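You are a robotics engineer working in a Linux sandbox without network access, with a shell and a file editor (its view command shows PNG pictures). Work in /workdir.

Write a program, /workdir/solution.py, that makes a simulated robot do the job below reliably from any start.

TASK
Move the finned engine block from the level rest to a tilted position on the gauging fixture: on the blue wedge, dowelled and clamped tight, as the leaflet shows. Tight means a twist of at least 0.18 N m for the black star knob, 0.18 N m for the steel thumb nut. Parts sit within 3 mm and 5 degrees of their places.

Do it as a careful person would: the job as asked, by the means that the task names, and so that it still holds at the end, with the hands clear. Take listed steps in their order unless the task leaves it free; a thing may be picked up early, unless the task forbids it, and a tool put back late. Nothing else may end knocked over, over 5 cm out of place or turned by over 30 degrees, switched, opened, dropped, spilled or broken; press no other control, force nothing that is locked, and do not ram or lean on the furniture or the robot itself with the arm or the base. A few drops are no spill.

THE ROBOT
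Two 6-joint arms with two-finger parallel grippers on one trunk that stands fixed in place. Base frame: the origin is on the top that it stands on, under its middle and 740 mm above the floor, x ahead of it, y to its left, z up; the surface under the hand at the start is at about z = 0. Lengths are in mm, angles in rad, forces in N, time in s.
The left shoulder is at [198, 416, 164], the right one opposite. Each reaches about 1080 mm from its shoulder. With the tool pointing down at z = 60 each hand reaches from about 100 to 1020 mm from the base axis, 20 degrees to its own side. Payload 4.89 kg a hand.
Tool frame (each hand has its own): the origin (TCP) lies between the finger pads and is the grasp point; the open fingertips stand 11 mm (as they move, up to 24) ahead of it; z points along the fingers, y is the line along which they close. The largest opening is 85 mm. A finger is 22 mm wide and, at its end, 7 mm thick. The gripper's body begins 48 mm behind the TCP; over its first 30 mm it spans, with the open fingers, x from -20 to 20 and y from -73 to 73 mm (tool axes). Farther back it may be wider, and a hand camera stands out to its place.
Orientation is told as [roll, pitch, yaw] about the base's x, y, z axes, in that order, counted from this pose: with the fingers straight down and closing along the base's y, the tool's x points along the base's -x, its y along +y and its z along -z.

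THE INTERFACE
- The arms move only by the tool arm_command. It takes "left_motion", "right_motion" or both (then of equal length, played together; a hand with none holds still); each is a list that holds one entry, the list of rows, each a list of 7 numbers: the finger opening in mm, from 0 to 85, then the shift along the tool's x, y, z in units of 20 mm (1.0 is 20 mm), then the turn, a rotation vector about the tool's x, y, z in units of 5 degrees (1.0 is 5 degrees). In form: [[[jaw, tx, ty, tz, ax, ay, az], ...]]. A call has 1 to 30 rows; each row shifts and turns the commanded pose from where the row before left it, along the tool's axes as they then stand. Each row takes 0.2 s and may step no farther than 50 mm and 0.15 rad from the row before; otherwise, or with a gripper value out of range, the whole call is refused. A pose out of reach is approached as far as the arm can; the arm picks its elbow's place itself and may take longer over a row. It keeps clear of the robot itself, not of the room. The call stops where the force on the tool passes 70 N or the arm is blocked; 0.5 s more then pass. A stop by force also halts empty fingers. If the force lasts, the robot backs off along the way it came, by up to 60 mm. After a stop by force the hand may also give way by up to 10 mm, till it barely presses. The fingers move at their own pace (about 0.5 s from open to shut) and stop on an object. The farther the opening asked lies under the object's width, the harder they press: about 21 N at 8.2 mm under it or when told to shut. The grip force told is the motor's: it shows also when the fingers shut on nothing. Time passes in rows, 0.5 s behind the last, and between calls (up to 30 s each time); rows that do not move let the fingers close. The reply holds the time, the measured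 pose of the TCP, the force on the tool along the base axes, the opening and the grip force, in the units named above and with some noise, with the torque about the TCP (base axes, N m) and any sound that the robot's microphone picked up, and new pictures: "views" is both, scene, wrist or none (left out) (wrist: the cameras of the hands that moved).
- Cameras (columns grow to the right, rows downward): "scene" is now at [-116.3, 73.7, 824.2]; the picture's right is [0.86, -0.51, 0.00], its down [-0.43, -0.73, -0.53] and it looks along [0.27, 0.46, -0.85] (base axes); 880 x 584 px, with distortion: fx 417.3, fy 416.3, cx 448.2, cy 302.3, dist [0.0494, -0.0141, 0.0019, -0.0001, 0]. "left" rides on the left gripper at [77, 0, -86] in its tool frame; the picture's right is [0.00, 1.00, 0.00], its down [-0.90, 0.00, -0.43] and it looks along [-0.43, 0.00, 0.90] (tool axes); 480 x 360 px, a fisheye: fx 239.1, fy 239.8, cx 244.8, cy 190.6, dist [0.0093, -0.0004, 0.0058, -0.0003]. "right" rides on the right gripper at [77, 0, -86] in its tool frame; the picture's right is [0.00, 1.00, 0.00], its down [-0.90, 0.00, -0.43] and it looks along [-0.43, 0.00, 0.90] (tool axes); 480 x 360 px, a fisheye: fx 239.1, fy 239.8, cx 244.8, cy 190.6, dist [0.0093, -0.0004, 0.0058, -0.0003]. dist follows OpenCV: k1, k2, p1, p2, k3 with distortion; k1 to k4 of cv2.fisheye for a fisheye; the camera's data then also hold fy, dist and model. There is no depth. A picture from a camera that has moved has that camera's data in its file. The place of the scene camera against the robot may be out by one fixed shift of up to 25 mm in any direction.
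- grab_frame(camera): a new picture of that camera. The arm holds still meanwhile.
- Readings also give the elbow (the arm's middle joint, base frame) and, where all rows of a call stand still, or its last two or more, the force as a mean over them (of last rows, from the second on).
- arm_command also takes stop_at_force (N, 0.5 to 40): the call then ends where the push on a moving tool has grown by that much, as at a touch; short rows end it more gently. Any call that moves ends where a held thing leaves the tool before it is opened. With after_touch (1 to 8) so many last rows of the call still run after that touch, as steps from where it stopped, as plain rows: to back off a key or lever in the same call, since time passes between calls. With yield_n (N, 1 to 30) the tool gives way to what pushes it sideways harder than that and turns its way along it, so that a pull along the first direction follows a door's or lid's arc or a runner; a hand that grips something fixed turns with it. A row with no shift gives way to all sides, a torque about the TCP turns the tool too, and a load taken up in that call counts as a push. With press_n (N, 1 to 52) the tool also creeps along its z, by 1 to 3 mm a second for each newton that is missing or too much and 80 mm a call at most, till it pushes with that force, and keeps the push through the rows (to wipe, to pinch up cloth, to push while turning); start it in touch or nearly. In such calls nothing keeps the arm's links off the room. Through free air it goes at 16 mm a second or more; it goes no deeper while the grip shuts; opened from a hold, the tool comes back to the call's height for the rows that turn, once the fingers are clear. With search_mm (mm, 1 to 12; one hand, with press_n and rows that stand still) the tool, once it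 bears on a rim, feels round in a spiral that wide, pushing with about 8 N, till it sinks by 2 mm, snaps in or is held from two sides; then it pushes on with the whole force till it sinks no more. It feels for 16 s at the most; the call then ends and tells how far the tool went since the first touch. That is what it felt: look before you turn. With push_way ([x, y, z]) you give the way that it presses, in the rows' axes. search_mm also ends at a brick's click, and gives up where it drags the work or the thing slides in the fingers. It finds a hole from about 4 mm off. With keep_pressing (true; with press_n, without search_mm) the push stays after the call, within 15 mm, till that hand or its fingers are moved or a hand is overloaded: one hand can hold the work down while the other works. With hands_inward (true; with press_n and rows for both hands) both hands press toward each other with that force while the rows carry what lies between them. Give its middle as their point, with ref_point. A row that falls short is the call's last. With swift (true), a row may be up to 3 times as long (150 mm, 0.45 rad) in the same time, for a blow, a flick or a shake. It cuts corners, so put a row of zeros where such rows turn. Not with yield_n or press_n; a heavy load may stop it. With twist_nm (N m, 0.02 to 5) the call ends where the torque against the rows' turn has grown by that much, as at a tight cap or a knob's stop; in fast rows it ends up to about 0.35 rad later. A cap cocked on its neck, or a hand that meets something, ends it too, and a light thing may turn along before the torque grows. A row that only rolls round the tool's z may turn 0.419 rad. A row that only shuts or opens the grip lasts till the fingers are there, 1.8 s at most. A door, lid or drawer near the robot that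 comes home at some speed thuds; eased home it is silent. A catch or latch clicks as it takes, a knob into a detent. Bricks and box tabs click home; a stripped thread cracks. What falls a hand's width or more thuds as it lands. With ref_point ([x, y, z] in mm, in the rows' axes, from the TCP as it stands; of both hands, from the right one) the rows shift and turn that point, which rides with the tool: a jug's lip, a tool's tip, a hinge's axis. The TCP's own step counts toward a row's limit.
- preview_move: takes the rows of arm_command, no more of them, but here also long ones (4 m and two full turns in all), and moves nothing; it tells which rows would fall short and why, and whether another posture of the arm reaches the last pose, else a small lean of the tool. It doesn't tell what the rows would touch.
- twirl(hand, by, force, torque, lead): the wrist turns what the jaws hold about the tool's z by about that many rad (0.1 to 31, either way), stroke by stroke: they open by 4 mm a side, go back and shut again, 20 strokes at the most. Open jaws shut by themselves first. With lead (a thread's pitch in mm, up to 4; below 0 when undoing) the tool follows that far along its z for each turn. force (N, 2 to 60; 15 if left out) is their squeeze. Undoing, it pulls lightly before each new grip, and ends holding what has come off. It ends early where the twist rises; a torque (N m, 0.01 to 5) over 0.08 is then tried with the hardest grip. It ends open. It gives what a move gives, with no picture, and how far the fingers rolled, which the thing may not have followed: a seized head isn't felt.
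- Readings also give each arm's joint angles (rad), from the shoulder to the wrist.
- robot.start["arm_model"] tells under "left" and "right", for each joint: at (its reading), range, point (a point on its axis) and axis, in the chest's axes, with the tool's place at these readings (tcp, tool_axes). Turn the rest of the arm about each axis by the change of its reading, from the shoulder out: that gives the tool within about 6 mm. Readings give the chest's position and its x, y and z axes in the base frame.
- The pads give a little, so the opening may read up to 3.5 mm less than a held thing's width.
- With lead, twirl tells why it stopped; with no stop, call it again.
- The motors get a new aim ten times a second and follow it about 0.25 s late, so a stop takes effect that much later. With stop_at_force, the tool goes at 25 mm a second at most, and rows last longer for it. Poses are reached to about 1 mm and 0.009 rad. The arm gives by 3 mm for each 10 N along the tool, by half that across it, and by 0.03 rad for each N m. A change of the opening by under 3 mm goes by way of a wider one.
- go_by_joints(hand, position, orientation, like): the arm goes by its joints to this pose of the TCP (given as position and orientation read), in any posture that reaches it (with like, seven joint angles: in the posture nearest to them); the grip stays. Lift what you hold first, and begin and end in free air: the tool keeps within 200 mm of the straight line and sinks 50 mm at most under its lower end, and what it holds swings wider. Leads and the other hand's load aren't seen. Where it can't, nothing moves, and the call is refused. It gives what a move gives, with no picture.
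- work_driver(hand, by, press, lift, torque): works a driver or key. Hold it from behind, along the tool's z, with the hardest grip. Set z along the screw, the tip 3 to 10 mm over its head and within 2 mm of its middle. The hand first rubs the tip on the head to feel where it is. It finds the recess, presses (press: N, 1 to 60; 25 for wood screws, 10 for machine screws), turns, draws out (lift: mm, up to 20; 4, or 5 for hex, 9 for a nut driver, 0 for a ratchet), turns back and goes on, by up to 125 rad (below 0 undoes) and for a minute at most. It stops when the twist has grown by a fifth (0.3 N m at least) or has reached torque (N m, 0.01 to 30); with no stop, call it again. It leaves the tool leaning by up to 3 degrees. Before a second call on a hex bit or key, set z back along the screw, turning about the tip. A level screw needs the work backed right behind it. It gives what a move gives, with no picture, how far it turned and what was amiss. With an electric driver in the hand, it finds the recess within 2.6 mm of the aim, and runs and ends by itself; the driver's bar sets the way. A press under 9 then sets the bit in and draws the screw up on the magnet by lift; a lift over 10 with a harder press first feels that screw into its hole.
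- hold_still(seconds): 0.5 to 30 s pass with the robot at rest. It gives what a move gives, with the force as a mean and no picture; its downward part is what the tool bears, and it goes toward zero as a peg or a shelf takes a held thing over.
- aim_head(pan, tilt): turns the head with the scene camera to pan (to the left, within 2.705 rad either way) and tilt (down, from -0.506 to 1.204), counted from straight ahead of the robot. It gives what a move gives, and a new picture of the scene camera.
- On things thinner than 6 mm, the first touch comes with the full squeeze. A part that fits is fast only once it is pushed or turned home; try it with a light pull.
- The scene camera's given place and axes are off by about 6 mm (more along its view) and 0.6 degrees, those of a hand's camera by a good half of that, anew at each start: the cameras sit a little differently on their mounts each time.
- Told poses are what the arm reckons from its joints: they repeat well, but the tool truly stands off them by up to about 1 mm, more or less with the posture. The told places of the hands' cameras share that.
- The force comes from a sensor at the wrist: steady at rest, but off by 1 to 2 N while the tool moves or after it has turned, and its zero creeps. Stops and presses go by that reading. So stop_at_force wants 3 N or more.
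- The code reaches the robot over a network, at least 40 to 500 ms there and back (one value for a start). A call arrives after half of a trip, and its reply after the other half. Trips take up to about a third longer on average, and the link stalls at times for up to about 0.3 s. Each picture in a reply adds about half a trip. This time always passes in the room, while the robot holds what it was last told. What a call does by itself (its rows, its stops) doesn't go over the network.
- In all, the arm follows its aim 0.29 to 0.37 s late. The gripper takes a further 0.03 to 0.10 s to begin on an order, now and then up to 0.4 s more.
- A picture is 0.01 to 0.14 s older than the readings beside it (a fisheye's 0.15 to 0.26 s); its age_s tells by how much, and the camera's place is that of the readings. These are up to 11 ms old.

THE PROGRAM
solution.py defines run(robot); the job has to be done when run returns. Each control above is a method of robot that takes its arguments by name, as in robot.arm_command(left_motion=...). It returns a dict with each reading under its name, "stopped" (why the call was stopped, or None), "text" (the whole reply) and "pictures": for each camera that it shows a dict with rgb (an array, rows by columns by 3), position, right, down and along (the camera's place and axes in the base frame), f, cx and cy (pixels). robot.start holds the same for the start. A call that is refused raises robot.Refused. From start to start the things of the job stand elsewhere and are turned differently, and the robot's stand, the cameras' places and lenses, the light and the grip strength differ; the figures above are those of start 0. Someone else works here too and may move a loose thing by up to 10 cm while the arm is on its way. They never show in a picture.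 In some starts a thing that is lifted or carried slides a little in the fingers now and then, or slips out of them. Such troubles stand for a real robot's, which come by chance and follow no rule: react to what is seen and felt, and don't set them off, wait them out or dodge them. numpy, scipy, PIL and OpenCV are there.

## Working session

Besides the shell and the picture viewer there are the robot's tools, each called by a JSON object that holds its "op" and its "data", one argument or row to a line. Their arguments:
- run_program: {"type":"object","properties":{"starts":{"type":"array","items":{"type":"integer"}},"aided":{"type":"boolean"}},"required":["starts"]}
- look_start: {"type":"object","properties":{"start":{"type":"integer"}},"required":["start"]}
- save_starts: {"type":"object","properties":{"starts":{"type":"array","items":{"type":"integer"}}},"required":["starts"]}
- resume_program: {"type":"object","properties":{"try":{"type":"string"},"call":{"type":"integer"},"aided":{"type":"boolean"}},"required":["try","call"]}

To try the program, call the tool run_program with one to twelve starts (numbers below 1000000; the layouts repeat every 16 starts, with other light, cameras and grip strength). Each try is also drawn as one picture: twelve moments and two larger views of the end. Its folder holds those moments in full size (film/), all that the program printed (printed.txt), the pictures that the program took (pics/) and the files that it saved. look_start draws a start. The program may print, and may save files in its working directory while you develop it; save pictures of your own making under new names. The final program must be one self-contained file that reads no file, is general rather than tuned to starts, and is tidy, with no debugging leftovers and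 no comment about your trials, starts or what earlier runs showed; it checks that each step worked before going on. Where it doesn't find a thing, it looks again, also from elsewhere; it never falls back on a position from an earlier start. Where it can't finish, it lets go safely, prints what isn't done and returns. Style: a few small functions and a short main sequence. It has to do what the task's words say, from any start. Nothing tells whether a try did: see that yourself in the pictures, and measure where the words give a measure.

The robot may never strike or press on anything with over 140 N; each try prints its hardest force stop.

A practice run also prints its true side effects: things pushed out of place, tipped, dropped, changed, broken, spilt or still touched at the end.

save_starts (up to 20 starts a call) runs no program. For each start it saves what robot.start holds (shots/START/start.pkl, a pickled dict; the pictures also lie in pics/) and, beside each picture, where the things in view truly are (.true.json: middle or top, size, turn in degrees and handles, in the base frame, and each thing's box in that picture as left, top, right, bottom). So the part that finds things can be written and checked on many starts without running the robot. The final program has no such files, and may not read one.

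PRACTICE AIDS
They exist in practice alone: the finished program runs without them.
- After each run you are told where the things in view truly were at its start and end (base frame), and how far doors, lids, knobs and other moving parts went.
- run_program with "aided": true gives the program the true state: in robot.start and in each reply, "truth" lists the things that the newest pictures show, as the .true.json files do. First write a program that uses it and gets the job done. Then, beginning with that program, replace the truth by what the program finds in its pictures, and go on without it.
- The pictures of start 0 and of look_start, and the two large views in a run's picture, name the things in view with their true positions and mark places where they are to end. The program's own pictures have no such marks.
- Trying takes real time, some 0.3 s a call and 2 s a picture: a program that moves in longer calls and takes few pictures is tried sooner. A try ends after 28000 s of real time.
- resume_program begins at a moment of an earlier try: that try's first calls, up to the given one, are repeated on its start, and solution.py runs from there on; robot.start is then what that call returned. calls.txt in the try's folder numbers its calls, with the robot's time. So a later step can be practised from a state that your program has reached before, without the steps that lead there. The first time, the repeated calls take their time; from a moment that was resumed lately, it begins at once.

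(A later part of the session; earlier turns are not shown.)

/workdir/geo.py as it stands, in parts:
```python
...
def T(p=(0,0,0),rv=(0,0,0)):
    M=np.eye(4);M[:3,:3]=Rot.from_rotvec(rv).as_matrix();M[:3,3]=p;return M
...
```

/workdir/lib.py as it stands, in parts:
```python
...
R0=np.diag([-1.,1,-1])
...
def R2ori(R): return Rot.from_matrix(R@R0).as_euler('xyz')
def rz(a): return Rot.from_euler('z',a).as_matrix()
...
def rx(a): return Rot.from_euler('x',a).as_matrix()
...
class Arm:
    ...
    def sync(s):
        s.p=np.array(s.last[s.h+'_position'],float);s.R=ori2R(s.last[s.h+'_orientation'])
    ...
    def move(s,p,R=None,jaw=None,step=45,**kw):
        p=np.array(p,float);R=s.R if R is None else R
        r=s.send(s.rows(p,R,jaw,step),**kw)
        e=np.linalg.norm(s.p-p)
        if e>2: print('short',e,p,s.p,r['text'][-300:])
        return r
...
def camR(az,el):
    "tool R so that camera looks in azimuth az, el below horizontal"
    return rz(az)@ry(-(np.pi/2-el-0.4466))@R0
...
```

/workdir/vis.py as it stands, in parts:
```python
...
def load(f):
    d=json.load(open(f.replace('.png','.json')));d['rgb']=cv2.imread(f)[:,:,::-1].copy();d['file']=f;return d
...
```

View /workdir/pics/m.png

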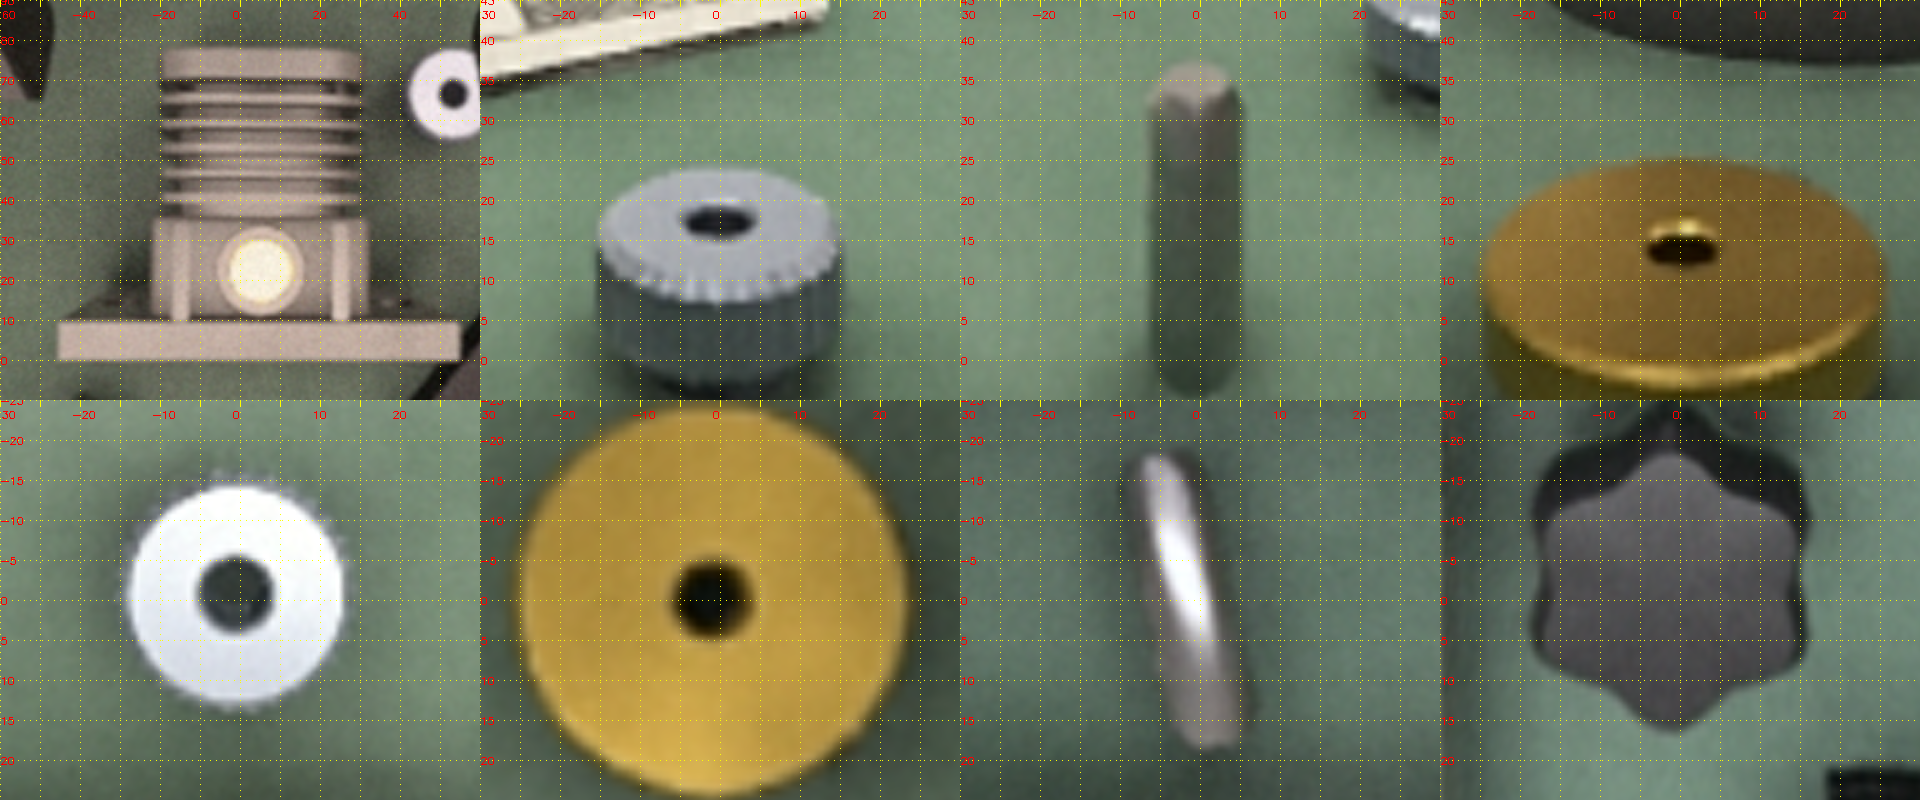

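```bash
cd /workdir
cat > exp/e4.py <<'E'
def prev(a,poses):
    rows=[];p,R=a.p,a.R
    for q,Q in poses:
        rv=Rot.from_matrix(R.T@Q).as_rotvec()
        rows.append([85.,*(R.T@(np.array(q)-p)/20).tolist(),*(np.degrees(rv)/5).tolist()]);p,R=np.array(q,float),Q
    return a.r.preview_move(**{a.h+'_motion':[rows]})
def run(robot):
    a=Arm(robot,'left');b=Arm(robot,'right')
    b.move([300,-300,320])
    x=235 if robot.start['left_position'][2]>290 else 285
    Rt=rx(np.radians(20))
    first=True
    for name,p,Rb in(('nut',[x,400,35],np.eye(3)),('wedge',[x,520,55],np.eye(3)),('dowel lo',[x,447,65],Rt),('dowel hi',[x,520,92],Rt),('knob',[x,453,161],Rt)):
        for yaw in(-90,0,90,180):
            for arm in(a,b):
                R=Rb@rz(np.radians(yaw))@R0
                mid=[400,750,200] if arm is a else [400,0,250]
                r=prev(arm,[(mid,rz(np.radians(yaw/2))@R0),([400,p[1],200],R),(np.array(p)-R[:,2]*60,R),(p,R)])
                if first: print(r);first=False
                print(name,yaw,arm.h,r['text'][:330].replace('\n',' | '))
E
cat lib.py exp/e4.py > solution.py
```

```text
(no output)
```

{"op": "run_program", "data": {
  "starts": [0,6]
}}

```text
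start 0: the program ran to its end; ended at 12 s after 41 calls; force stops 0; side effects: none; picture: runs/007_start0/film.png
truly, at the start (base frame, mm): blue tilt wedge middle [260.0, 187.0, 50.0], turned -90.0 degrees; steel dowel middle [388.0, 710.0, 18.0], turned -152.0 degrees; steel dowel middle [359.0, 919.0, 18.0], turned -111.0 degrees; finned engine block middle [187.0, 635.0, 49.0], turned 42.0 degrees; brass clamp disc middle [176.0, 858.0, 8.0], turned 133.0 degrees; steel thumb nut middle [429.0, 890.0, 9.0], turned 172.0 degrees; black star knob middle [411.0, 653.0, 13.0], turned -5.0 degrees; dowel holder middle [330.0, 840.0, 8.0], turned -90.0 degrees; hinge pin middle [385.0, -63.0, 47.0], turned -90.0 degrees; nylon washer middle [320.0, -37.0, 21.0], turned -90.0 degrees; nylon washer middle [320.0, -89.0, 21.0], turned -90.0 degrees; flanged bush middle [255.0, -37.0, 18.0], turned -90.0 degrees; hinge pin middle [385.0, -167.0, 47.0], turned -90.0 degrees; red locking cap middle [320.0, -141.0, 18.0], turned 0.0 degrees; peg board middle [320.0, -115.0, 13.0], turned -90.0 degrees; flanged bush middle [255.0, -89.0, 18.0], turned -90.0 degrees
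truly, at the end (base frame, mm): blue tilt wedge middle [260.0, 187.0, 50.0], turned -90.0 degrees; steel dowel middle [359.0, 919.0, 18.0], turned -111.0 degrees; finned engine block middle [187.0, 635.0, 49.0], turned 42.0 degrees; brass clamp disc middle [176.0, 858.0, 8.0], turned 133.0 degrees; steel thumb nut middle [429.0, 890.0, 9.0], turned 172.0 degrees; black star knob middle [411.0, 653.0, 13.0], turned -5.0 degrees; dowel holder middle [330.0, 840.0, 8.0], turned -90.0 degrees; flanged bush middle [255.0, -193.0, 18.0], turned -90.0 degrees; red locking cap middle [320.0, -193.0, 18.0], turned 0.0 degrees; hinge pin middle [385.0, -167.0, 47.0], turned -90.0 degrees; flanged bush middle [255.0, -141.0, 18.0], turned -90.0 degrees; red locking cap middle [320.0, -141.0, 18.0], turned 0.0 degrees; peg board middle [320.0, -115.0, 13.0], turned -90.0 degrees; nylon washer middle [320.0, -89.0, 21.0], turned -90.0 degrees; flanged bush middle [255.0, -89.0, 18.0], turned -90.0 degrees; leaflet middle [579.0, -410.0, 133.0], turned -90.0 degrees
lear posture reaches the last pose from here; it does with the tool turned by [0.0, -0.244, -0.087] rad about the base axes)
dowel lo 90 right right hand would fall short: row 3, 4 (row 3: the arm would meet the other arm; short by 91.0 mm and 0.0 rad; no clear posture reaches the last pose from here)
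dowel lo 180 left left hand would fall short: row 4 (row 4: the arm would meet the robot's body; short by 9.0 mm and 0.0 rad; no clear posture reaches the last pose from here; it does with the tool turned by [0.192, -0.175, -0.07] rad about the base axes)
dowel lo 180 right right hand would fall short: row 3, 4 (row 3: the arm would meet the other arm; short by 63.0 mm and 0.0 rad; no clear posture reaches the last pose from here)
dowel hi -90 left every row is in reach
dowel hi -90 right right hand would fall short: row 2, 3, 4 (row 2: joint 3 at its end (1 is at the shoulder); short by 44.0 mm and 0.07 rad; no clear posture reaches the last pose from here)
dowel hi 0 left every row is in reach
dowel hi 0 right right hand would fall short: row 2, 3, 4 (row 2: joint 3 at its end (1 is at the shoulder); short by 44.0 mm and 0.035 rad; no clear posture reaches the last pose from here)
dowel hi 90 left every row is in reach
dowel hi 90 right right hand would fall short: row 2, 3, 4 (row 2: joint 3 at its end (1 is at the shoulder); short by 42.0 mm and 0.07 rad; no clear posture reaches the last pose from here)
dowel hi 180 left every row is in reach
dowel hi 180 right right hand would fall short: row 2, 3, 4 (row 2: joint 3 at its end (1 is at the shoulder); short by 40.0 mm and 0.122 rad; no clear posture reaches the last pose from here)
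knob -90 left every row is in reach
knob -90 right right hand would fall short: row 3, 4 (row 3: the arm would meet the other arm; short by 74.0 mm and 0.0 rad; no clear posture reaches the last pose from here)
knob 0 left every row is in reach
knob 0 right right hand would fall short: row 3, 4 (row 3: the arm would meet the other arm; short by 62.0 mm and 0.0 rad; no clear posture reaches the last pose from here)
knob 90 left every row is in reach
knob 90 right right hand would fall short: row 3, 4 (row 3: the arm would meet the other arm; short by 74.0 mm and 0.0 rad; no clear posture reaches the last pose from here)
knob 180 left every row is in reach
knob 180 right right hand would fall short: row 3, 4 (row 3: the arm would meet the other arm; short by 17.0 mm and 0.0 rad; no clear posture reaches the last pose from here)

start 6: the program ran to its end; ended at 8 s after 41 calls; force stops 0; side effects: none; picture: runs/007_start6/film.png
truly, at the start (base frame, mm): blue tilt wedge middle [210.0, 187.0, 50.0], turned -90.0 degrees; steel dowel middle [226.0, 963.0, 18.0], turned 96.0 degrees; steel dowel middle [389.0, 600.0, 18.0], turned 68.0 degrees; finned engine block middle [441.0, 760.0, 28.0], turned -86.0 degrees; brass clamp disc middle [75.0, 765.0, 8.0], turned -72.0 degrees; steel thumb nut middle [504.0, 825.0, 9.0], turned 38.0 degrees; black star knob middle [301.0, 848.0, 13.0], turned 117.0 degrees; hinge pin middle [335.0, -63.0, 47.0], turned -90.0 degrees; nylon washer middle [270.0, -37.0, 21.0], turned -90.0 degrees; hinge pin middle [335.0, -167.0, 47.0], turned -90.0 degrees; nylon washer middle [270.0, -89.0, 21.0], turned -90.0 degrees; red tilt wedge middle [315.0, 194.0, 58.0], turned -90.0 degrees; peg board middle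 [270.0, -115.0, 13.0], turned -90.0 degrees; red locking cap middle [270.0, -141.0, 18.0], turned 0.0 degrees; dowel holder middle [341.0, 752.0, 8.0], turned -78.0 degrees; flanged bush middle [205.0, -37.0, 18.0], turned -90.0 degrees
truly, at the end (base frame, mm): blue tilt wedge middle [210.0, 187.0, 50.0], turned -90.0 degrees; steel dowel middle [226.0, 963.0, 18.0], turned 96.0 degrees; steel dowel middle [389.0, 600.0, 18.0], turned 68.0 degrees; finned engine block middle [441.0, 760.0, 28.0], turned -86.0 degrees; brass clamp disc middle [75.0, 765.0, 8.0], turned -72.0 degrees; steel thumb nut middle [504.0, 825.0, 9.0], turned 38.0 degrees; black star knob middle [301.0, 848.0, 13.0], turned 117.0 degrees; hinge pin middle [335.0, -167.0, 47.0], turned -90.0 degrees; red locking cap middle [270.0, -193.0, 18.0], turned 0.0 degrees; flanged bush middle [205.0, -193.0, 18.0], turned -90.0 degrees; red locking cap middle [270.0, -141.0, 18.0], turned 0.0 degrees; leaflet middle [529.0, -410.0, 133.0], turned -90.0 degrees; flanged bush middle [205.0, -141.0, 18.0], turned -90.0 degrees; dowel holder middle [341.0, 752.0, 8.0], turned -78.0 degrees; peg board middle [270.0, -115.0, 13.0], turned -90.0 degrees; nylon washer middle [270.0, -89.0, 21.0], turned -90.0 degrees
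ad; no clear posture reaches the last pose from here; it does with the tool turned by [0.0, 0.244, 0.087] rad about the base axes)
dowel hi -90 right right hand would fall short: row 2, 3, 4 (row 2: joint 3 at its end (1 is at the shoulder); short by 44.0 mm and 0.07 rad; no clear posture reaches the last pose from here)
dowel hi 0 left left hand would fall short: row 4 (row 4: the arm would meet the robot's body; short by 31.0 mm and 0.0 rad; no clear posture reaches the last pose from here; it does with the tool turned by [-0.192, 0.175, 0.07] rad about the base axes)
dowel hi 0 right right hand would fall short: row 2, 3, 4 (row 2: joint 3 at its end (1 is at the shoulder); short by 43.0 mm and 0.017 rad; no clear posture reaches the last pose from here)
dowel hi 90 left left hand would fall short: row 4 (row 4: the arm would meet the robot's body; short by 59.0 mm and 0.0 rad; no clear posture reaches the last pose from here; it does with the tool turned by [-0.192, 0.175, 0.07] rad about the base axes)
dowel hi 90 right right hand would fall short: row 2, 3, 4 (row 2: joint 3 at its end (1 is at the shoulder); short by 41.0 mm and 0.07 rad; no clear posture reaches the last pose from here)
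dowel hi 180 left left hand would fall short: row 4 (row 4: the arm would meet the robot's body; short by 31.0 mm and 0.0 rad; no clear posture reaches the last pose from here; it does with the tool turned by [0.262, 0.0, 0.0] rad about the base axes)
dowel hi 180 right right hand would fall short: row 2, 3, 4 (row 2: joint 3 at its end (1 is at the shoulder); short by 38.0 mm and 0.105 rad; no clear posture reaches the last pose from here)
knob -90 left every row is in reach
knob -90 right right hand would fall short: row 3, 4 (row 3: the arm would meet the other arm; short by 124.0 mm and 0.0 rad; no clear posture reaches the last pose from here)
knob 0 left every row is in reach
knob 0 right right hand would fall short: row 3, 4 (row 3: the arm would meet the other arm; short by 112.0 mm and 0.0 rad; no clear posture reaches the last pose from here)
knob 90 left every row is in reach
knob 90 right right hand would fall short: row 3, 4 (row 3: the arm would meet the other arm; short by 124.0 mm and 0.0 rad; no clear posture reaches the last pose from here)
knob 180 left every row is in reach
knob 180 right right hand would fall short: row 3, 4 (row 3: the arm would meet the other arm; short by 71.0 mm and 0.0 rad; no clear posture reaches the last pose from here)
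```

```bash
cd /workdir; for s in 0 6; do echo == $s; grep -E "^(nut|wedge|dowel|knob)" runs/007_start$s/printed.txt | sed 's/hand would fall short//; s/(left|right) (left|right)//; s/the arm would meet//; s/reaches the last pose from here//; s/about the base axes//; s/it does with the tool turned//; s/ (1 is at the shoulder)//' | grep -v "^dowel hi.*right" | cut -c1-170; done; head -c 600 runs/007_start0/printed.txt
```

```text
== 0
nut -90 left left : row 4 (row 4:  the robot's body; short by 18.0 mm and 0.0 rad; no clear posture ;  by [0.0, 0.262, 0.0] rad )
nut -90 right right : row 2, 3, 4 (row 2: joint 3 at its end; short by 9.0 mm and 0.017 rad; no clear posture )
nut 0 left left : row 4 (row 4:  the robot's body; short by 18.0 mm and 0.0 rad; no clear posture ;  by [-0.192, 0.192, 0.0] rad )
nut 0 right right : row 2, 3, 4 (row 2: joint 3 at its end; short by 9.0 mm and 0.0 rad; no clear posture )
nut 90 left left : row 4 (row 4:  the robot's body; short by 18.0 mm and 0.0 rad; no clear posture ;  by [-0.192, 0.192, 0.0] rad )
nut 90 right right : row 2, 3, 4 (row 2: joint 3 at its end; short by 9.0 mm and 0.017 rad; no clear posture )
nut 180 left left : row 4 (row 4:  the robot's body; short by 18.0 mm and 0.0 rad; no clear posture ;  by [0.192, -0.192, 0.0] rad )
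nut 180 right right : row 2, 3, 4 (row 2: joint 3 at its end; short by 9.0 mm and 0.035 rad; no clear posture ;  by [0.367, 0.367, 0.0] rad )
wedge -90 left every row is in reach
wedge -90 right right : row 2, 3, 4 (row 2: joint 3 at its end; short by 133.0 mm and 0.192 rad; no clear posture )
wedge 0 left every row is in reach
wedge 0 right right : row 2, 3, 4 (row 2: joint 3 at its end; short by 133.0 mm and 0.0 rad; no clear posture )
wedge 90 left every row is in reach
wedge 90 right right : row 2, 3, 4 (row 2: joint 3 at its end; short by 133.0 mm and 0.192 rad; no clear posture )
wedge 180 left every row is in reach
wedge 180 right right : row 2, 3, 4 (row 2: joint 3 at its end; short by 133.0 mm and 0.384 rad; no clear posture )
dowel lo -90 left left : row 4 (row 4:  the robot's body; short by 9.0 mm and 0.0 rad; no clear posture ;  by [0.0, 0.244, 0.087] rad )
dowel lo -90 right right : row 3, 4 (row 3:  the other arm; short by 91.0 mm and 0.0 rad; no clear posture )
dowel lo 0 left left : row 4 (row 4:  the robot's body; short by 9.0 mm and 0.0 rad; no clear posture ;  by [-0.262, 0.0, 0.0] rad )
dowel lo 0 right right : row 3, 4 (row 3:  the other arm; short by 97.0 mm and 0.0 rad; no clear posture )
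dowel lo 90 left left : row 4 (row 4:  the robot's body; short by 9.0 mm and 0.0 rad; no clear posture ;  by [0.0, -0.244, -0.087] rad )
dowel lo 90 right right : row 3, 4 (row 3:  the other arm; short by 91.0 mm and 0.0 rad; no clear posture )
dowel lo 180 left left : row 4 (row 4:  the robot's body; short by 9.0 mm and 0.0 rad; no clear posture ;  by [0.192, -0.175, -0.07] rad )
dowel lo 180 right right : row 3, 4 (row 3:  the other arm; short by 63.0 mm and 0.0 rad; no clear posture )
dowel hi -90 left every row is in reach
dowel hi 0 left every row is in reach
dowel hi 90 left every row is in reach
dowel hi 180 left every row is in reach
knob -90 left every row is in reach
knob -90 right right : row 3, 4 (row 3:  the other arm; short by 74.0 mm and 0.0 rad; no clear posture )
knob 0 left every row is in reach
knob 0 right right : row 3, 4 (row 3:  the other arm; short by 62.0 mm and 0.0 rad; no clear posture )
knob 90 left every row is in reach
knob 90 right right : row 3, 4 (row 3:  the other arm; short by 74.0 mm and 0.0 rad; no clear posture )
knob 180 left every row is in reach
knob 180 right right : row 3, 4 (row 3:  the other arm; short by 17.0 mm and 0.0 rad; no clear posture )
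== 6
nut -90 left left : row 3, 4 (row 3:  the robot's body; short by 28.0 mm and 0.0 rad; no clear posture ;  by [0.0, 0.262, 0.0] rad )
nut -90 right right : row 2, 3, 4 (row 2: joint 3 at its end; short by 8.0 mm and 0.017 rad; no clear posture )
nut 0 left left : row 3, 4 (row 3:  the robot's body; short by 28.0 mm and 0.0 rad; no clear posture ;  by [0.0, 0.262, 0.0] rad )
nut 0 right right : row 2, 3, 4 (row 2: joint 3 at its end; short by 8.0 mm and 0.0 rad; no clear posture )
nut 90 left left : row 3, 4 (row 3:  the robot's body; short by 28.0 mm and 0.0 rad; no clear posture ;  by [0.0, 0.262, 0.0] rad )
nut 90 right right : row 2, 3, 4 (row 2: joint 3 at its end; short by 8.0 mm and 0.017 rad; no clear posture )
nut 180 left left : row 3, 4 (row 3:  the robot's body; short by 17.0 mm and 0.0 rad; no clear posture ;  by [0.262, 0.0, 0.0] rad )
nut 180 right right : row 2, 3, 4 (row 2: joint 3 at its end; short by 8.0 mm and 0.035 rad; no clear posture )
wedge -90 left left : row 4 (row 4:  the robot's body; short by 15.0 mm and 0.0 rad; no clear posture ;  by [0.0, 0.262, 0.0] rad )
wedge -90 right right : row 2, 3, 4 (row 2: joint 3 at its end; short by 132.0 mm and 0.192 rad; no clear posture )
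wedge 0 left left : row 3, 4 (row 3:  the robot's body; short by 12.0 mm and 0.0 rad; no clear posture ;  by [-0.192, 0.192, 0.0] rad )
wedge 0 right right : row 2, 3, 4 (row 2: joint 3 at its end; short by 132.0 mm and 0.0 rad; no clear posture )
wedge 90 left left : row 3, 4 (row 3:  the robot's body; short by 10.0 mm and 0.0 rad; no clear posture ;  by [-0.192, 0.192, 0.0] rad )
wedge 90 right right : row 2, 3, 4 (row 2: joint 3 at its end; short by 132.0 mm and 0.192 rad; no clear posture )
wedge 180 left left : row 3, 4 (row 3:  the robot's body; short by 12.0 mm and 0.0 rad; no clear posture ;  by [0.262, 0.0, 0.0] rad )
wedge 180 right right : row 2, 3, 4 (row 2: joint 3 at its end; short by 132.0 mm and 0.384 rad; no clear posture )
dowel lo -90 left left : row 4 (row 4:  the robot's body; short by 43.0 mm and 0.0 rad; another posture of the arm reaches the last pose)
dowel lo -90 right right : row 3, 4 (row 3:  the other arm; short by 139.0 mm and 0.0 rad; no clear posture )
dowel lo 0 left left : row 4 (row 4:  the robot's body; short by 60.0 mm and 0.0 rad; no clear posture ;  by [-0.192, 0.175, 0.07] rad )
dowel lo 0 right right : row 3, 4 (row 3:  the other arm; short by 142.0 mm and 0.0 rad; no clear posture )
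dowel lo 90 left left : row 4 (row 4:  the robot's body; short by 43.0 mm and 0.0 rad; another posture of the arm reaches the last pose)
dowel lo 90 right right : row 3, 4 (row 3:  the other arm; short by 139.0 mm and 0.0 rad; no clear posture )
dowel lo 180 left left : row 4 (row 4:  the robot's body; short by 43.0 mm and 0.0 rad; another posture of the arm reaches the last pose)
dowel lo 180 right right : row 3, 4 (row 3:  the other arm; short by 111.0 mm and 0.0 rad; no clear posture )
dowel hi -90 left left : row 4 (row 4:  the robot's body; short by 31.0 mm and 0.0 rad; no clear posture ;  by [0.0, 0.244, 0.087] rad )
dowel hi 0 left left : row 4 (row 4:  the robot's body; short by 31.0 mm and 0.0 rad; no clear posture ;  by [-0.192, 0.175, 0.07] rad )
dowel hi 90 left left : row 4 (row 4:  the robot's body; short by 59.0 mm and 0.0 rad; no clear posture ;  by [-0.192, 0.175, 0.07] rad )
dowel hi 180 left left : row 4 (row 4:  the robot's body; short by 31.0 mm and 0.0 rad; no clear posture ;  by [0.262, 0.0, 0.0] rad )
knob -90 left every row is in reach
knob -90 right right : row 3, 4 (row 3:  the other arm; short by 124.0 mm and 0.0 rad; no clear posture )
knob 0 left every row is in reach
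knob 0 right right : row 3, 4 (row 3:  the other arm; short by 112.0 mm and 0.0 rad; no clear posture )
knob 90 left every row is in reach
knob 90 right right : row 3, 4 (row 3:  the other arm; short by 124.0 mm and 0.0 rad; no clear posture )
knob 180 left every row is in reach
knob 180 right right : row 3, 4 (row 3:  the other arm; short by 71.0 mm and 0.0 rad; no clear posture )
{'stopped': None, 'text': "left hand would fall short: row 4 (row 4: the arm would meet the robot's body; short by 18.0 mm and 0.0 rad; no clear posture reaches the last pose from here; it does with the tool turned by [0.0, 0.262, 0.0] rad about the base axes)", 'left hand would fall short': "row 4 (row 4: the arm would meet the robot's body; short by 18.0 mm and 0.0 rad; no clear posture reaches the last pose from here; it does with the tool turned by [0.0, 0.262, 0.0] rad about the base axes)", 'pictures': {}}
nut -90 left left hand would fall short: row 4 (row 4: the arm would meet the robo
```

```bash
cd /workdir; cat >> lib.py <<'E'
def fk(q,side=1):
    "q=(q0,q1,q3,q4,q5,q6); side +1 left"
    q0,q1,q3,q4,q5,q6=q;z=np.array([0,0,1.])
    f=np.array([np.cos(q0),-side*np.sin(q0),0]);l=side*np.cross(f,z)
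    b=np.array([60,420*side,164.]);a=q1+q3-q4
    el=b+425*(np.sin(q1)*f+np.cos(q1)*z);w1=el+392.2*(np.sin(q1+q3)*f+np.cos(q1+q3)*z)
    e=np.cos(a)*f-np.sin(a)*z;u=-np.cos(a)*z-np.sin(a)*f
    tz=u*np.sin(q5)+l*np.cos(q5);w=w1+133.8*l+100*e
    tx=Rot.from_rotvec(-side*tz*q6).apply(-e)
    return w+242.1*tz,np.array([tx,np.cross(tz,tx),tz]).T
def j7(q): return [float(v) for v in (q[0],q[1],0,*q[2:])]
def j6(q): return np.delete(q,2)
def prev(a,poses,jaw=85.):
    rows=[];p,R=a.p,a.R
    for q,Q in poses:
        rv=Rot.from_matrix(R.T@Q).as_rotvec()
        rows.append([jaw,*(R.T@(np.array(q)-p)/20).tolist(),*(np.degrees(rv)/5).tolist()]);p,R=np.array(q,float),Q
    t=a.r.preview_move(**{a.h+'_motion':[rows]})['text']
    for s in('hand would fall short','the arm would meet','reaches the last pose from here','about the base axes','it does with the tool turned',' (1 is at the shoulder)'): t=t.replace(s,'')
    return t
def goq(a,q):
    p,R=fk(q,1 if a.h=='left' else -1)
    try: a.last=a.r.go_by_joints(hand=a.h,position=p.tolist(),orientation=R2ori(R).tolist(),like=j7(q))
    except a.r.Refused as e: print('refused',q,e);return
    a.sync();print('goq',np.round(q,2),a.last[a.h+'_joint angles'],a.last['stopped'],a.last['t'])
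E
python3 - <<'E'
import sys;sys.path.insert(0,'/workdir')
from lib import *
import pickle
for s in (0,3):
  d=pickle.load(open(f'/workdir/shots/{s}/start.pkl','rb'))
  for h,sd in(('left',1),('right',-1)):
    p,R=fk(j6(d[h+'_joint angles']),sd);print(p.round(1),d[h+'_position'],R2ori(R).round(3))
for q,t in(([-1.197, 0.419, 0.0, 1.677, 1.908, 1.976, -1.122],[303.6,935.3,118.3]),([-1.159, 0.065, 0.0, 2.41, 2.726, 2.021, 1.037],[255.2,794.3,94])):
    print(fk(j6(q))[0],t)
print(fk(j6([-1.159, 0.065, 0.0, 2.41, 2.726, 2.021, 1.037]))[1].round(2),camR(np.radians(129),np.radians(35)).round(2))
for k in np.linspace(0,1,5):
    print(fk([-1.3,0,1.5,1.5-np.pi*k,np.pi/2*(1-2*k),-1.3+k*np.pi])[0].round())
E
cat > exp/e5.py <<'E'
def run(robot):
    a=Arm(robot,'left');b=Arm(robot,'right')
    b.move([300,-300,320])
    x=235 if robot.start['left_position'][2]>290 else 285
    for k in np.linspace(0,1,5):
        goq(a,[-1.3,0,1.5,1.5-np.pi*k,np.pi/2*(1-2*k)+(.2 if k==.5 else 0),-1.3+k*np.pi])
    Rt=rx(np.radians(20))
    L=(('nut',[x,400,35],np.eye(3)),('wedge',[x,520,55],np.eye(3)),('dowel lo',[x,447,65],Rt),('dowel hi',[x,520,92],Rt),('knob',[x,453,161],Rt))
    for name,p,Rb in L:
        for yaw in(-90,0,90,180):
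            R=Rb@rz(np.radians(yaw))@R0
            y2=yaw if yaw!=180 else -180
            print(name,yaw,'L',prev(a,[([400,750,200],rz(np.radians(y2/2))@R0),([400,p[1],200],R),(np.array(p)-R[:,2]*60,R),(p,R)]))
    goq(a,[-2.0,0,1.5,1.5-np.pi,-np.pi/2,1.84]);goq(a,[-2.7,0,1.5,1.5-np.pi,-np.pi/2,1.84])
    for name,p,Rb in L:
        for yaw in(-90,0,90,180):
            R=Rb@rz(np.radians(yaw))@R0
            print(name,yaw,'R',prev(b,[([400,0,200],rz(np.radians(yaw/2))@R0),([x,300,200],R),(np.array(p)-R[:,2]*60,R),(p,R)]))
E
cat lib.py exp/e5.py > solution.py
```

```text
[206.7 919.5 255.3] [207.7, 918.7, 255.4] [0. 0. 0.]
[388.5  25.3 321.5] [387.7, 25.5, 321.3] [ 0.001 -0.002 -0.   ]
[349.4 899.8 353.6] [349.9, 899.6, 354.1] [-0.002  0.001 -0.   ]
[386.7  36.4 313.7] [387.0, 36.5, 313.4] [ 0.    -0.001 -0.001]
[303.4506079  935.61254153 118.32670577] [303.6, 935.3, 118.3]
[254.62527291 794.52217783  93.55045887] [255.2, 794.3, 94]
[[ 0.55 -0.78 -0.31]
 [-0.68 -0.63  0.38]
 [-0.49  0.   -0.87]] [[ 0.55 -0.78 -0.31]
 [-0.68 -0.63  0.38]
 [-0.49  0.   -0.87]]
[320. 858. 375.]
[445. 667. 425.]
[527. 696. 517.]
[472. 764. 425.]
[267. 665. 375.]
```

{"op": "run_program", "data": {
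  "starts": [0,6]
}}

```text
start 0: the program ran to its end; ended at 27 s after 48 calls; force stops 0; side effects: none; picture: runs/008_start0/film.png
truly, at the start (base frame, mm): blue tilt wedge middle [260.0, 187.0, 50.0], turned -90.0 degrees; steel dowel middle [388.0, 710.0, 18.0], turned -152.0 degrees; steel dowel middle [359.0, 919.0, 18.0], turned -111.0 degrees; finned engine block middle [187.0, 635.0, 49.0], turned 42.0 degrees; brass clamp disc middle [176.0, 858.0, 8.0], turned 133.0 degrees; steel thumb nut middle [429.0, 890.0, 9.0], turned 172.0 degrees; black star knob middle [411.0, 653.0, 13.0], turned -5.0 degrees; dowel holder middle [330.0, 840.0, 8.0], turned -90.0 degrees; hinge pin middle [385.0, -63.0, 47.0], turned -90.0 degrees; nylon washer middle [320.0, -37.0, 21.0], turned -90.0 degrees; nylon washer middle [320.0, -89.0, 21.0], turned -90.0 degrees; flanged bush middle [255.0, -37.0, 18.0], turned -90.0 degrees; hinge pin middle [385.0, -167.0, 47.0], turned -90.0 degrees; red locking cap middle [320.0, -141.0, 18.0], turned 0.0 degrees; peg board middle [320.0, -115.0, 13.0], turned -90.0 degrees; flanged bush middle [255.0, -89.0, 18.0], turned -90.0 degrees
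truly, at the end (base frame, mm): blue tilt wedge middle [260.0, 187.0, 50.0], turned -90.0 degrees; steel dowel middle [359.0, 919.0, 18.0], turned -111.0 degrees; finned engine block middle [187.0, 635.0, 49.0], turned 42.0 degrees; brass clamp disc middle [176.0, 858.0, 8.0], turned 133.0 degrees; steel thumb nut middle [429.0, 890.0, 9.0], turned 172.0 degrees; black star knob middle [411.0, 653.0, 13.0], turned -5.0 degrees; flanged bush middle [255.0, -193.0, 18.0], turned -90.0 degrees; red locking cap middle [320.0, -193.0, 18.0], turned 0.0 degrees; hinge pin middle [385.0, -167.0, 47.0], turned -90.0 degrees; flanged bush middle [255.0, -141.0, 18.0], turned -90.0 degrees; red locking cap middle [320.0, -141.0, 18.0], turned 0.0 degrees; peg board middle [320.0, -115.0, 13.0], turned -90.0 degrees; nylon washer middle [320.0, -89.0, 21.0], turned -90.0 degrees; flanged bush middle [255.0, -89.0, 18.0], turned -90.0 degrees; leaflet middle [579.0, -410.0, 133.0], turned -90.0 degrees; hinge pin middle [385.0, -63.0, 47.0], turned -90.0 degrees
 L left : row 2, 3, 4 (row 2: joint 6 at its end; short by 152.0 mm and 0.838 rad; another posture of the arm reaches the last pose)
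goq [-2.    0.    1.5  -1.64 -1.57  1.84] [-2.002, -0.473, 0.0, 1.854, 1.379, 1.569, -1.309] None 20.5
goq [-2.7   0.    1.5  -1.64 -1.57  1.84] [-2.705, -0.471, 0.0, 1.85, 1.374, 1.567, -1.306] None 22.3
nut -90 R right : row 2, 3 (row 2:  the other arm; short by 17.0 mm and 0.035 rad; another posture of the arm reaches the last pose)
nut 0 R right : row 2, 3 (row 2:  the other arm; short by 17.0 mm and 0.0 rad; another posture of the arm reaches the last pose)
nut 90 R right : row 2, 3 (row 2:  the other arm; short by 17.0 mm and 0.035 rad; another posture of the arm reaches the last pose)
nut 180 R right : row 2, 3 (row 2:  the other arm; short by 18.0 mm and 0.087 rad; another posture of the arm reaches the last pose)
wedge -90 R right : row 2, 3, 4 (row 2:  the other arm; short by 17.0 mm and 0.035 rad; no clear posture ;  by [0.524, 0.0, 0.0] rad )
wedge 0 R right : row 2, 3, 4 (row 2:  the other arm; short by 17.0 mm and 0.0 rad; no clear posture ;  by [0.524, 0.0, 0.0] rad )
wedge 90 R right : row 2, 3, 4 (row 2:  the other arm; short by 17.0 mm and 0.035 rad; no clear posture ;  by [0.524, 0.0, 0.0] rad )
wedge 180 R right : row 2, 3, 4 (row 2:  the other arm; short by 18.0 mm and 0.087 rad; no clear posture ;  by [0.524, 0.0, 0.0] rad )
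dowel lo -90 R every row is in reach
dowel lo 0 R every row is in reach
dowel lo 90 R every row is in reach
dowel lo 180 R every row is in reach
dowel hi -90 R right : row 3 (row 3:  the other arm; short by 5.0 mm and 0.0 rad; another posture of the arm reaches the last pose)
dowel hi 0 R right : row 3, 4 (row 3:  the other arm; short by 4.0 mm and 0.0 rad; no clear posture ;  by [0.262, 0.0, 0.0] rad )
dowel hi 90 R right : row 3 (row 3:  the other arm; short by 5.0 mm and 0.0 rad; another posture of the arm reaches the last pose)
dowel hi 180 R every row is in reach
knob -90 R right : row 3, 4 (row 3:  the other arm; short by 54.0 mm and 0.0 rad; another posture of the arm reaches the last pose)
knob 0 R right : row 3, 4 (row 3:  the other arm; short by 54.0 mm and 0.0 rad; another posture of the arm reaches the last pose)
knob 90 R right : row 3, 4 (row 3:  the other arm; short by 54.0 mm and 0.0 rad; another posture of the arm reaches the last pose)
knob 180 R right : row 3, 4 (row 3:  the other arm; short by 54.0 mm and 0.0 rad; another posture of the arm reaches the last pose)

start 6: the program ran to its end; ended at 22 s after 48 calls; force stops 0; side effects: none; picture: runs/008_start6/film.png
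truly, at the start (base frame, mm): blue tilt wedge middle [210.0, 187.0, 50.0], turned -90.0 degrees; steel dowel middle [226.0, 963.0, 18.0], turned 96.0 degrees; steel dowel middle [389.0, 600.0, 18.0], turned 68.0 degrees; finned engine block middle [441.0, 760.0, 28.0], turned -86.0 degrees; brass clamp disc middle [75.0, 765.0, 8.0], turned -72.0 degrees; steel thumb nut middle [504.0, 825.0, 9.0], turned 38.0 degrees; black star knob middle [301.0, 848.0, 13.0], turned 117.0 degrees; hinge pin middle [335.0, -63.0, 47.0], turned -90.0 degrees; nylon washer middle [270.0, -37.0, 21.0], turned -90.0 degrees; hinge pin middle [335.0, -167.0, 47.0], turned -90.0 degrees; nylon washer middle [270.0, -89.0, 21.0], turned -90.0 degrees; red tilt wedge middle [315.0, 194.0, 58.0], turned -90.0 degrees; peg board middle [270.0, -115.0, 13.0], turned -90.0 degrees; red locking cap middle [270.0, -141.0, 18.0], turned 0.0 degrees; dowel holder middle [341.0, 752.0, 8.0], turned -78.0 degrees; flanged bush middle [205.0, -37.0, 18.0], turned -90.0 degrees
truly, at the end (base frame, mm): blue tilt wedge middle [210.0, 187.0, 50.0], turned -90.0 degrees; steel dowel middle [226.0, 963.0, 18.0], turned 96.0 degrees; steel dowel middle [389.0, 600.0, 18.0], turned 68.0 degrees; finned engine block middle [441.0, 760.0, 28.0], turned -86.0 degrees; brass clamp disc middle [75.0, 765.0, 8.0], turned -72.0 degrees; steel thumb nut middle [504.0, 825.0, 9.0], turned 38.0 degrees; black star knob middle [301.0, 848.0, 13.0], turned 117.0 degrees; hinge pin middle [335.0, -167.0, 47.0], turned -90.0 degrees; red locking cap middle [270.0, -193.0, 18.0], turned 0.0 degrees; flanged bush middle [205.0, -193.0, 18.0], turned -90.0 degrees; red locking cap middle [270.0, -141.0, 18.0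], turned 0.0 degrees; leaflet middle [529.0, -410.0, 133.0], turned -90.0 degrees; flanged bush middle [205.0, -141.0, 18.0], turned -90.0 degrees; peg board middle [270.0, -115.0, 13.0], turned -90.0 degrees; nylon washer middle [270.0, -89.0, 21.0], turned -90.0 degrees; hinge pin middle [335.0, -63.0, 47.0], turned -90.0 degrees
52.0 mm and 0.838 rad; another posture of the arm reaches the last pose)
goq [-2.    0.    1.5  -1.64 -1.57  1.84] [-2.002, -0.473, 0.0, 1.854, 1.379, 1.569, -1.302] None 17.9
goq [-2.7   0.    1.5  -1.64 -1.57  1.84] [-2.707, -0.471, 0.0, 1.852, 1.375, 1.566, -1.312] None 19.7
nut -90 R right : row 2, 3 (row 2:  the other arm; short by 24.0 mm and 0.052 rad; another posture of the arm reaches the last pose)
nut 0 R right : row 2, 3, 4 (row 2:  the other arm; short by 24.0 mm and 0.0 rad; no clear posture ;  by [0.0, 0.262, 0.0] rad )
nut 90 R right : row 2, 3 (row 2:  the other arm; short by 24.0 mm and 0.052 rad; another posture of the arm reaches the last pose)
nut 180 R right : row 2, 3 (row 2:  the other arm; short by 25.0 mm and 0.105 rad; another posture of the arm reaches the last pose)
wedge -90 R right : row 2, 3, 4 (row 2:  the other arm; short by 24.0 mm and 0.052 rad; no clear posture )
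wedge 0 R right : row 2, 3, 4 (row 2:  the other arm; short by 24.0 mm and 0.0 rad; no clear posture )
wedge 90 R right : row 2, 3, 4 (row 2:  the other arm; short by 24.0 mm and 0.052 rad; no clear posture )
wedge 180 R right : row 2, 3, 4 (row 2:  the other arm; short by 25.0 mm and 0.105 rad; no clear posture ;  by [0.524, 0.0, 0.0] rad )
dowel lo -90 R every row is in reach
dowel lo 0 R right : row 4 (row 4:  the other arm; short by 51.0 mm and 0.0 rad; no clear posture ;  by [-0.192, 0.175, 0.07] rad )
dowel lo 90 R every row is in reach
dowel lo 180 R every row is in reach
dowel hi -90 R right : row 3, 4 (row 3:  the other arm; short by 79.0 mm and 0.0 rad; no clear posture )
dowel hi 0 R right : row 3, 4 (row 3:  the other arm; short by 48.0 mm and 0.0 rad; no clear posture ;  by [0.367, 0.349, 0.122] rad )
dowel hi 90 R right : row 3, 4 (row 3:  the other arm; short by 41.0 mm and 0.0 rad; no clear posture )
dowel hi 180 R right : row 3, 4 (row 3:  the other arm; short by 48.0 mm and 0.0 rad; no clear posture ;  by [0.524, 0.0, 0.0] rad )
knob -90 R right : row 3, 4 (row 3:  the other arm; short by 54.0 mm and 0.0 rad; no clear posture ;  by [0.0, 0.244, 0.087] rad )
knob 0 R right : row 3, 4 (row 3:  the other arm; short by 54.0 mm and 0.0 rad; another posture of the arm reaches the last pose)
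knob 90 R right : row 3, 4 (row 3:  the other arm; short by 54.0 mm and 0.0 rad; another posture of the arm reaches the last pose)
knob 180 R right : row 3, 4 (row 3:  the other arm; short by 54.0 mm and 0.0 rad; another posture of the arm reaches the last pose)
```

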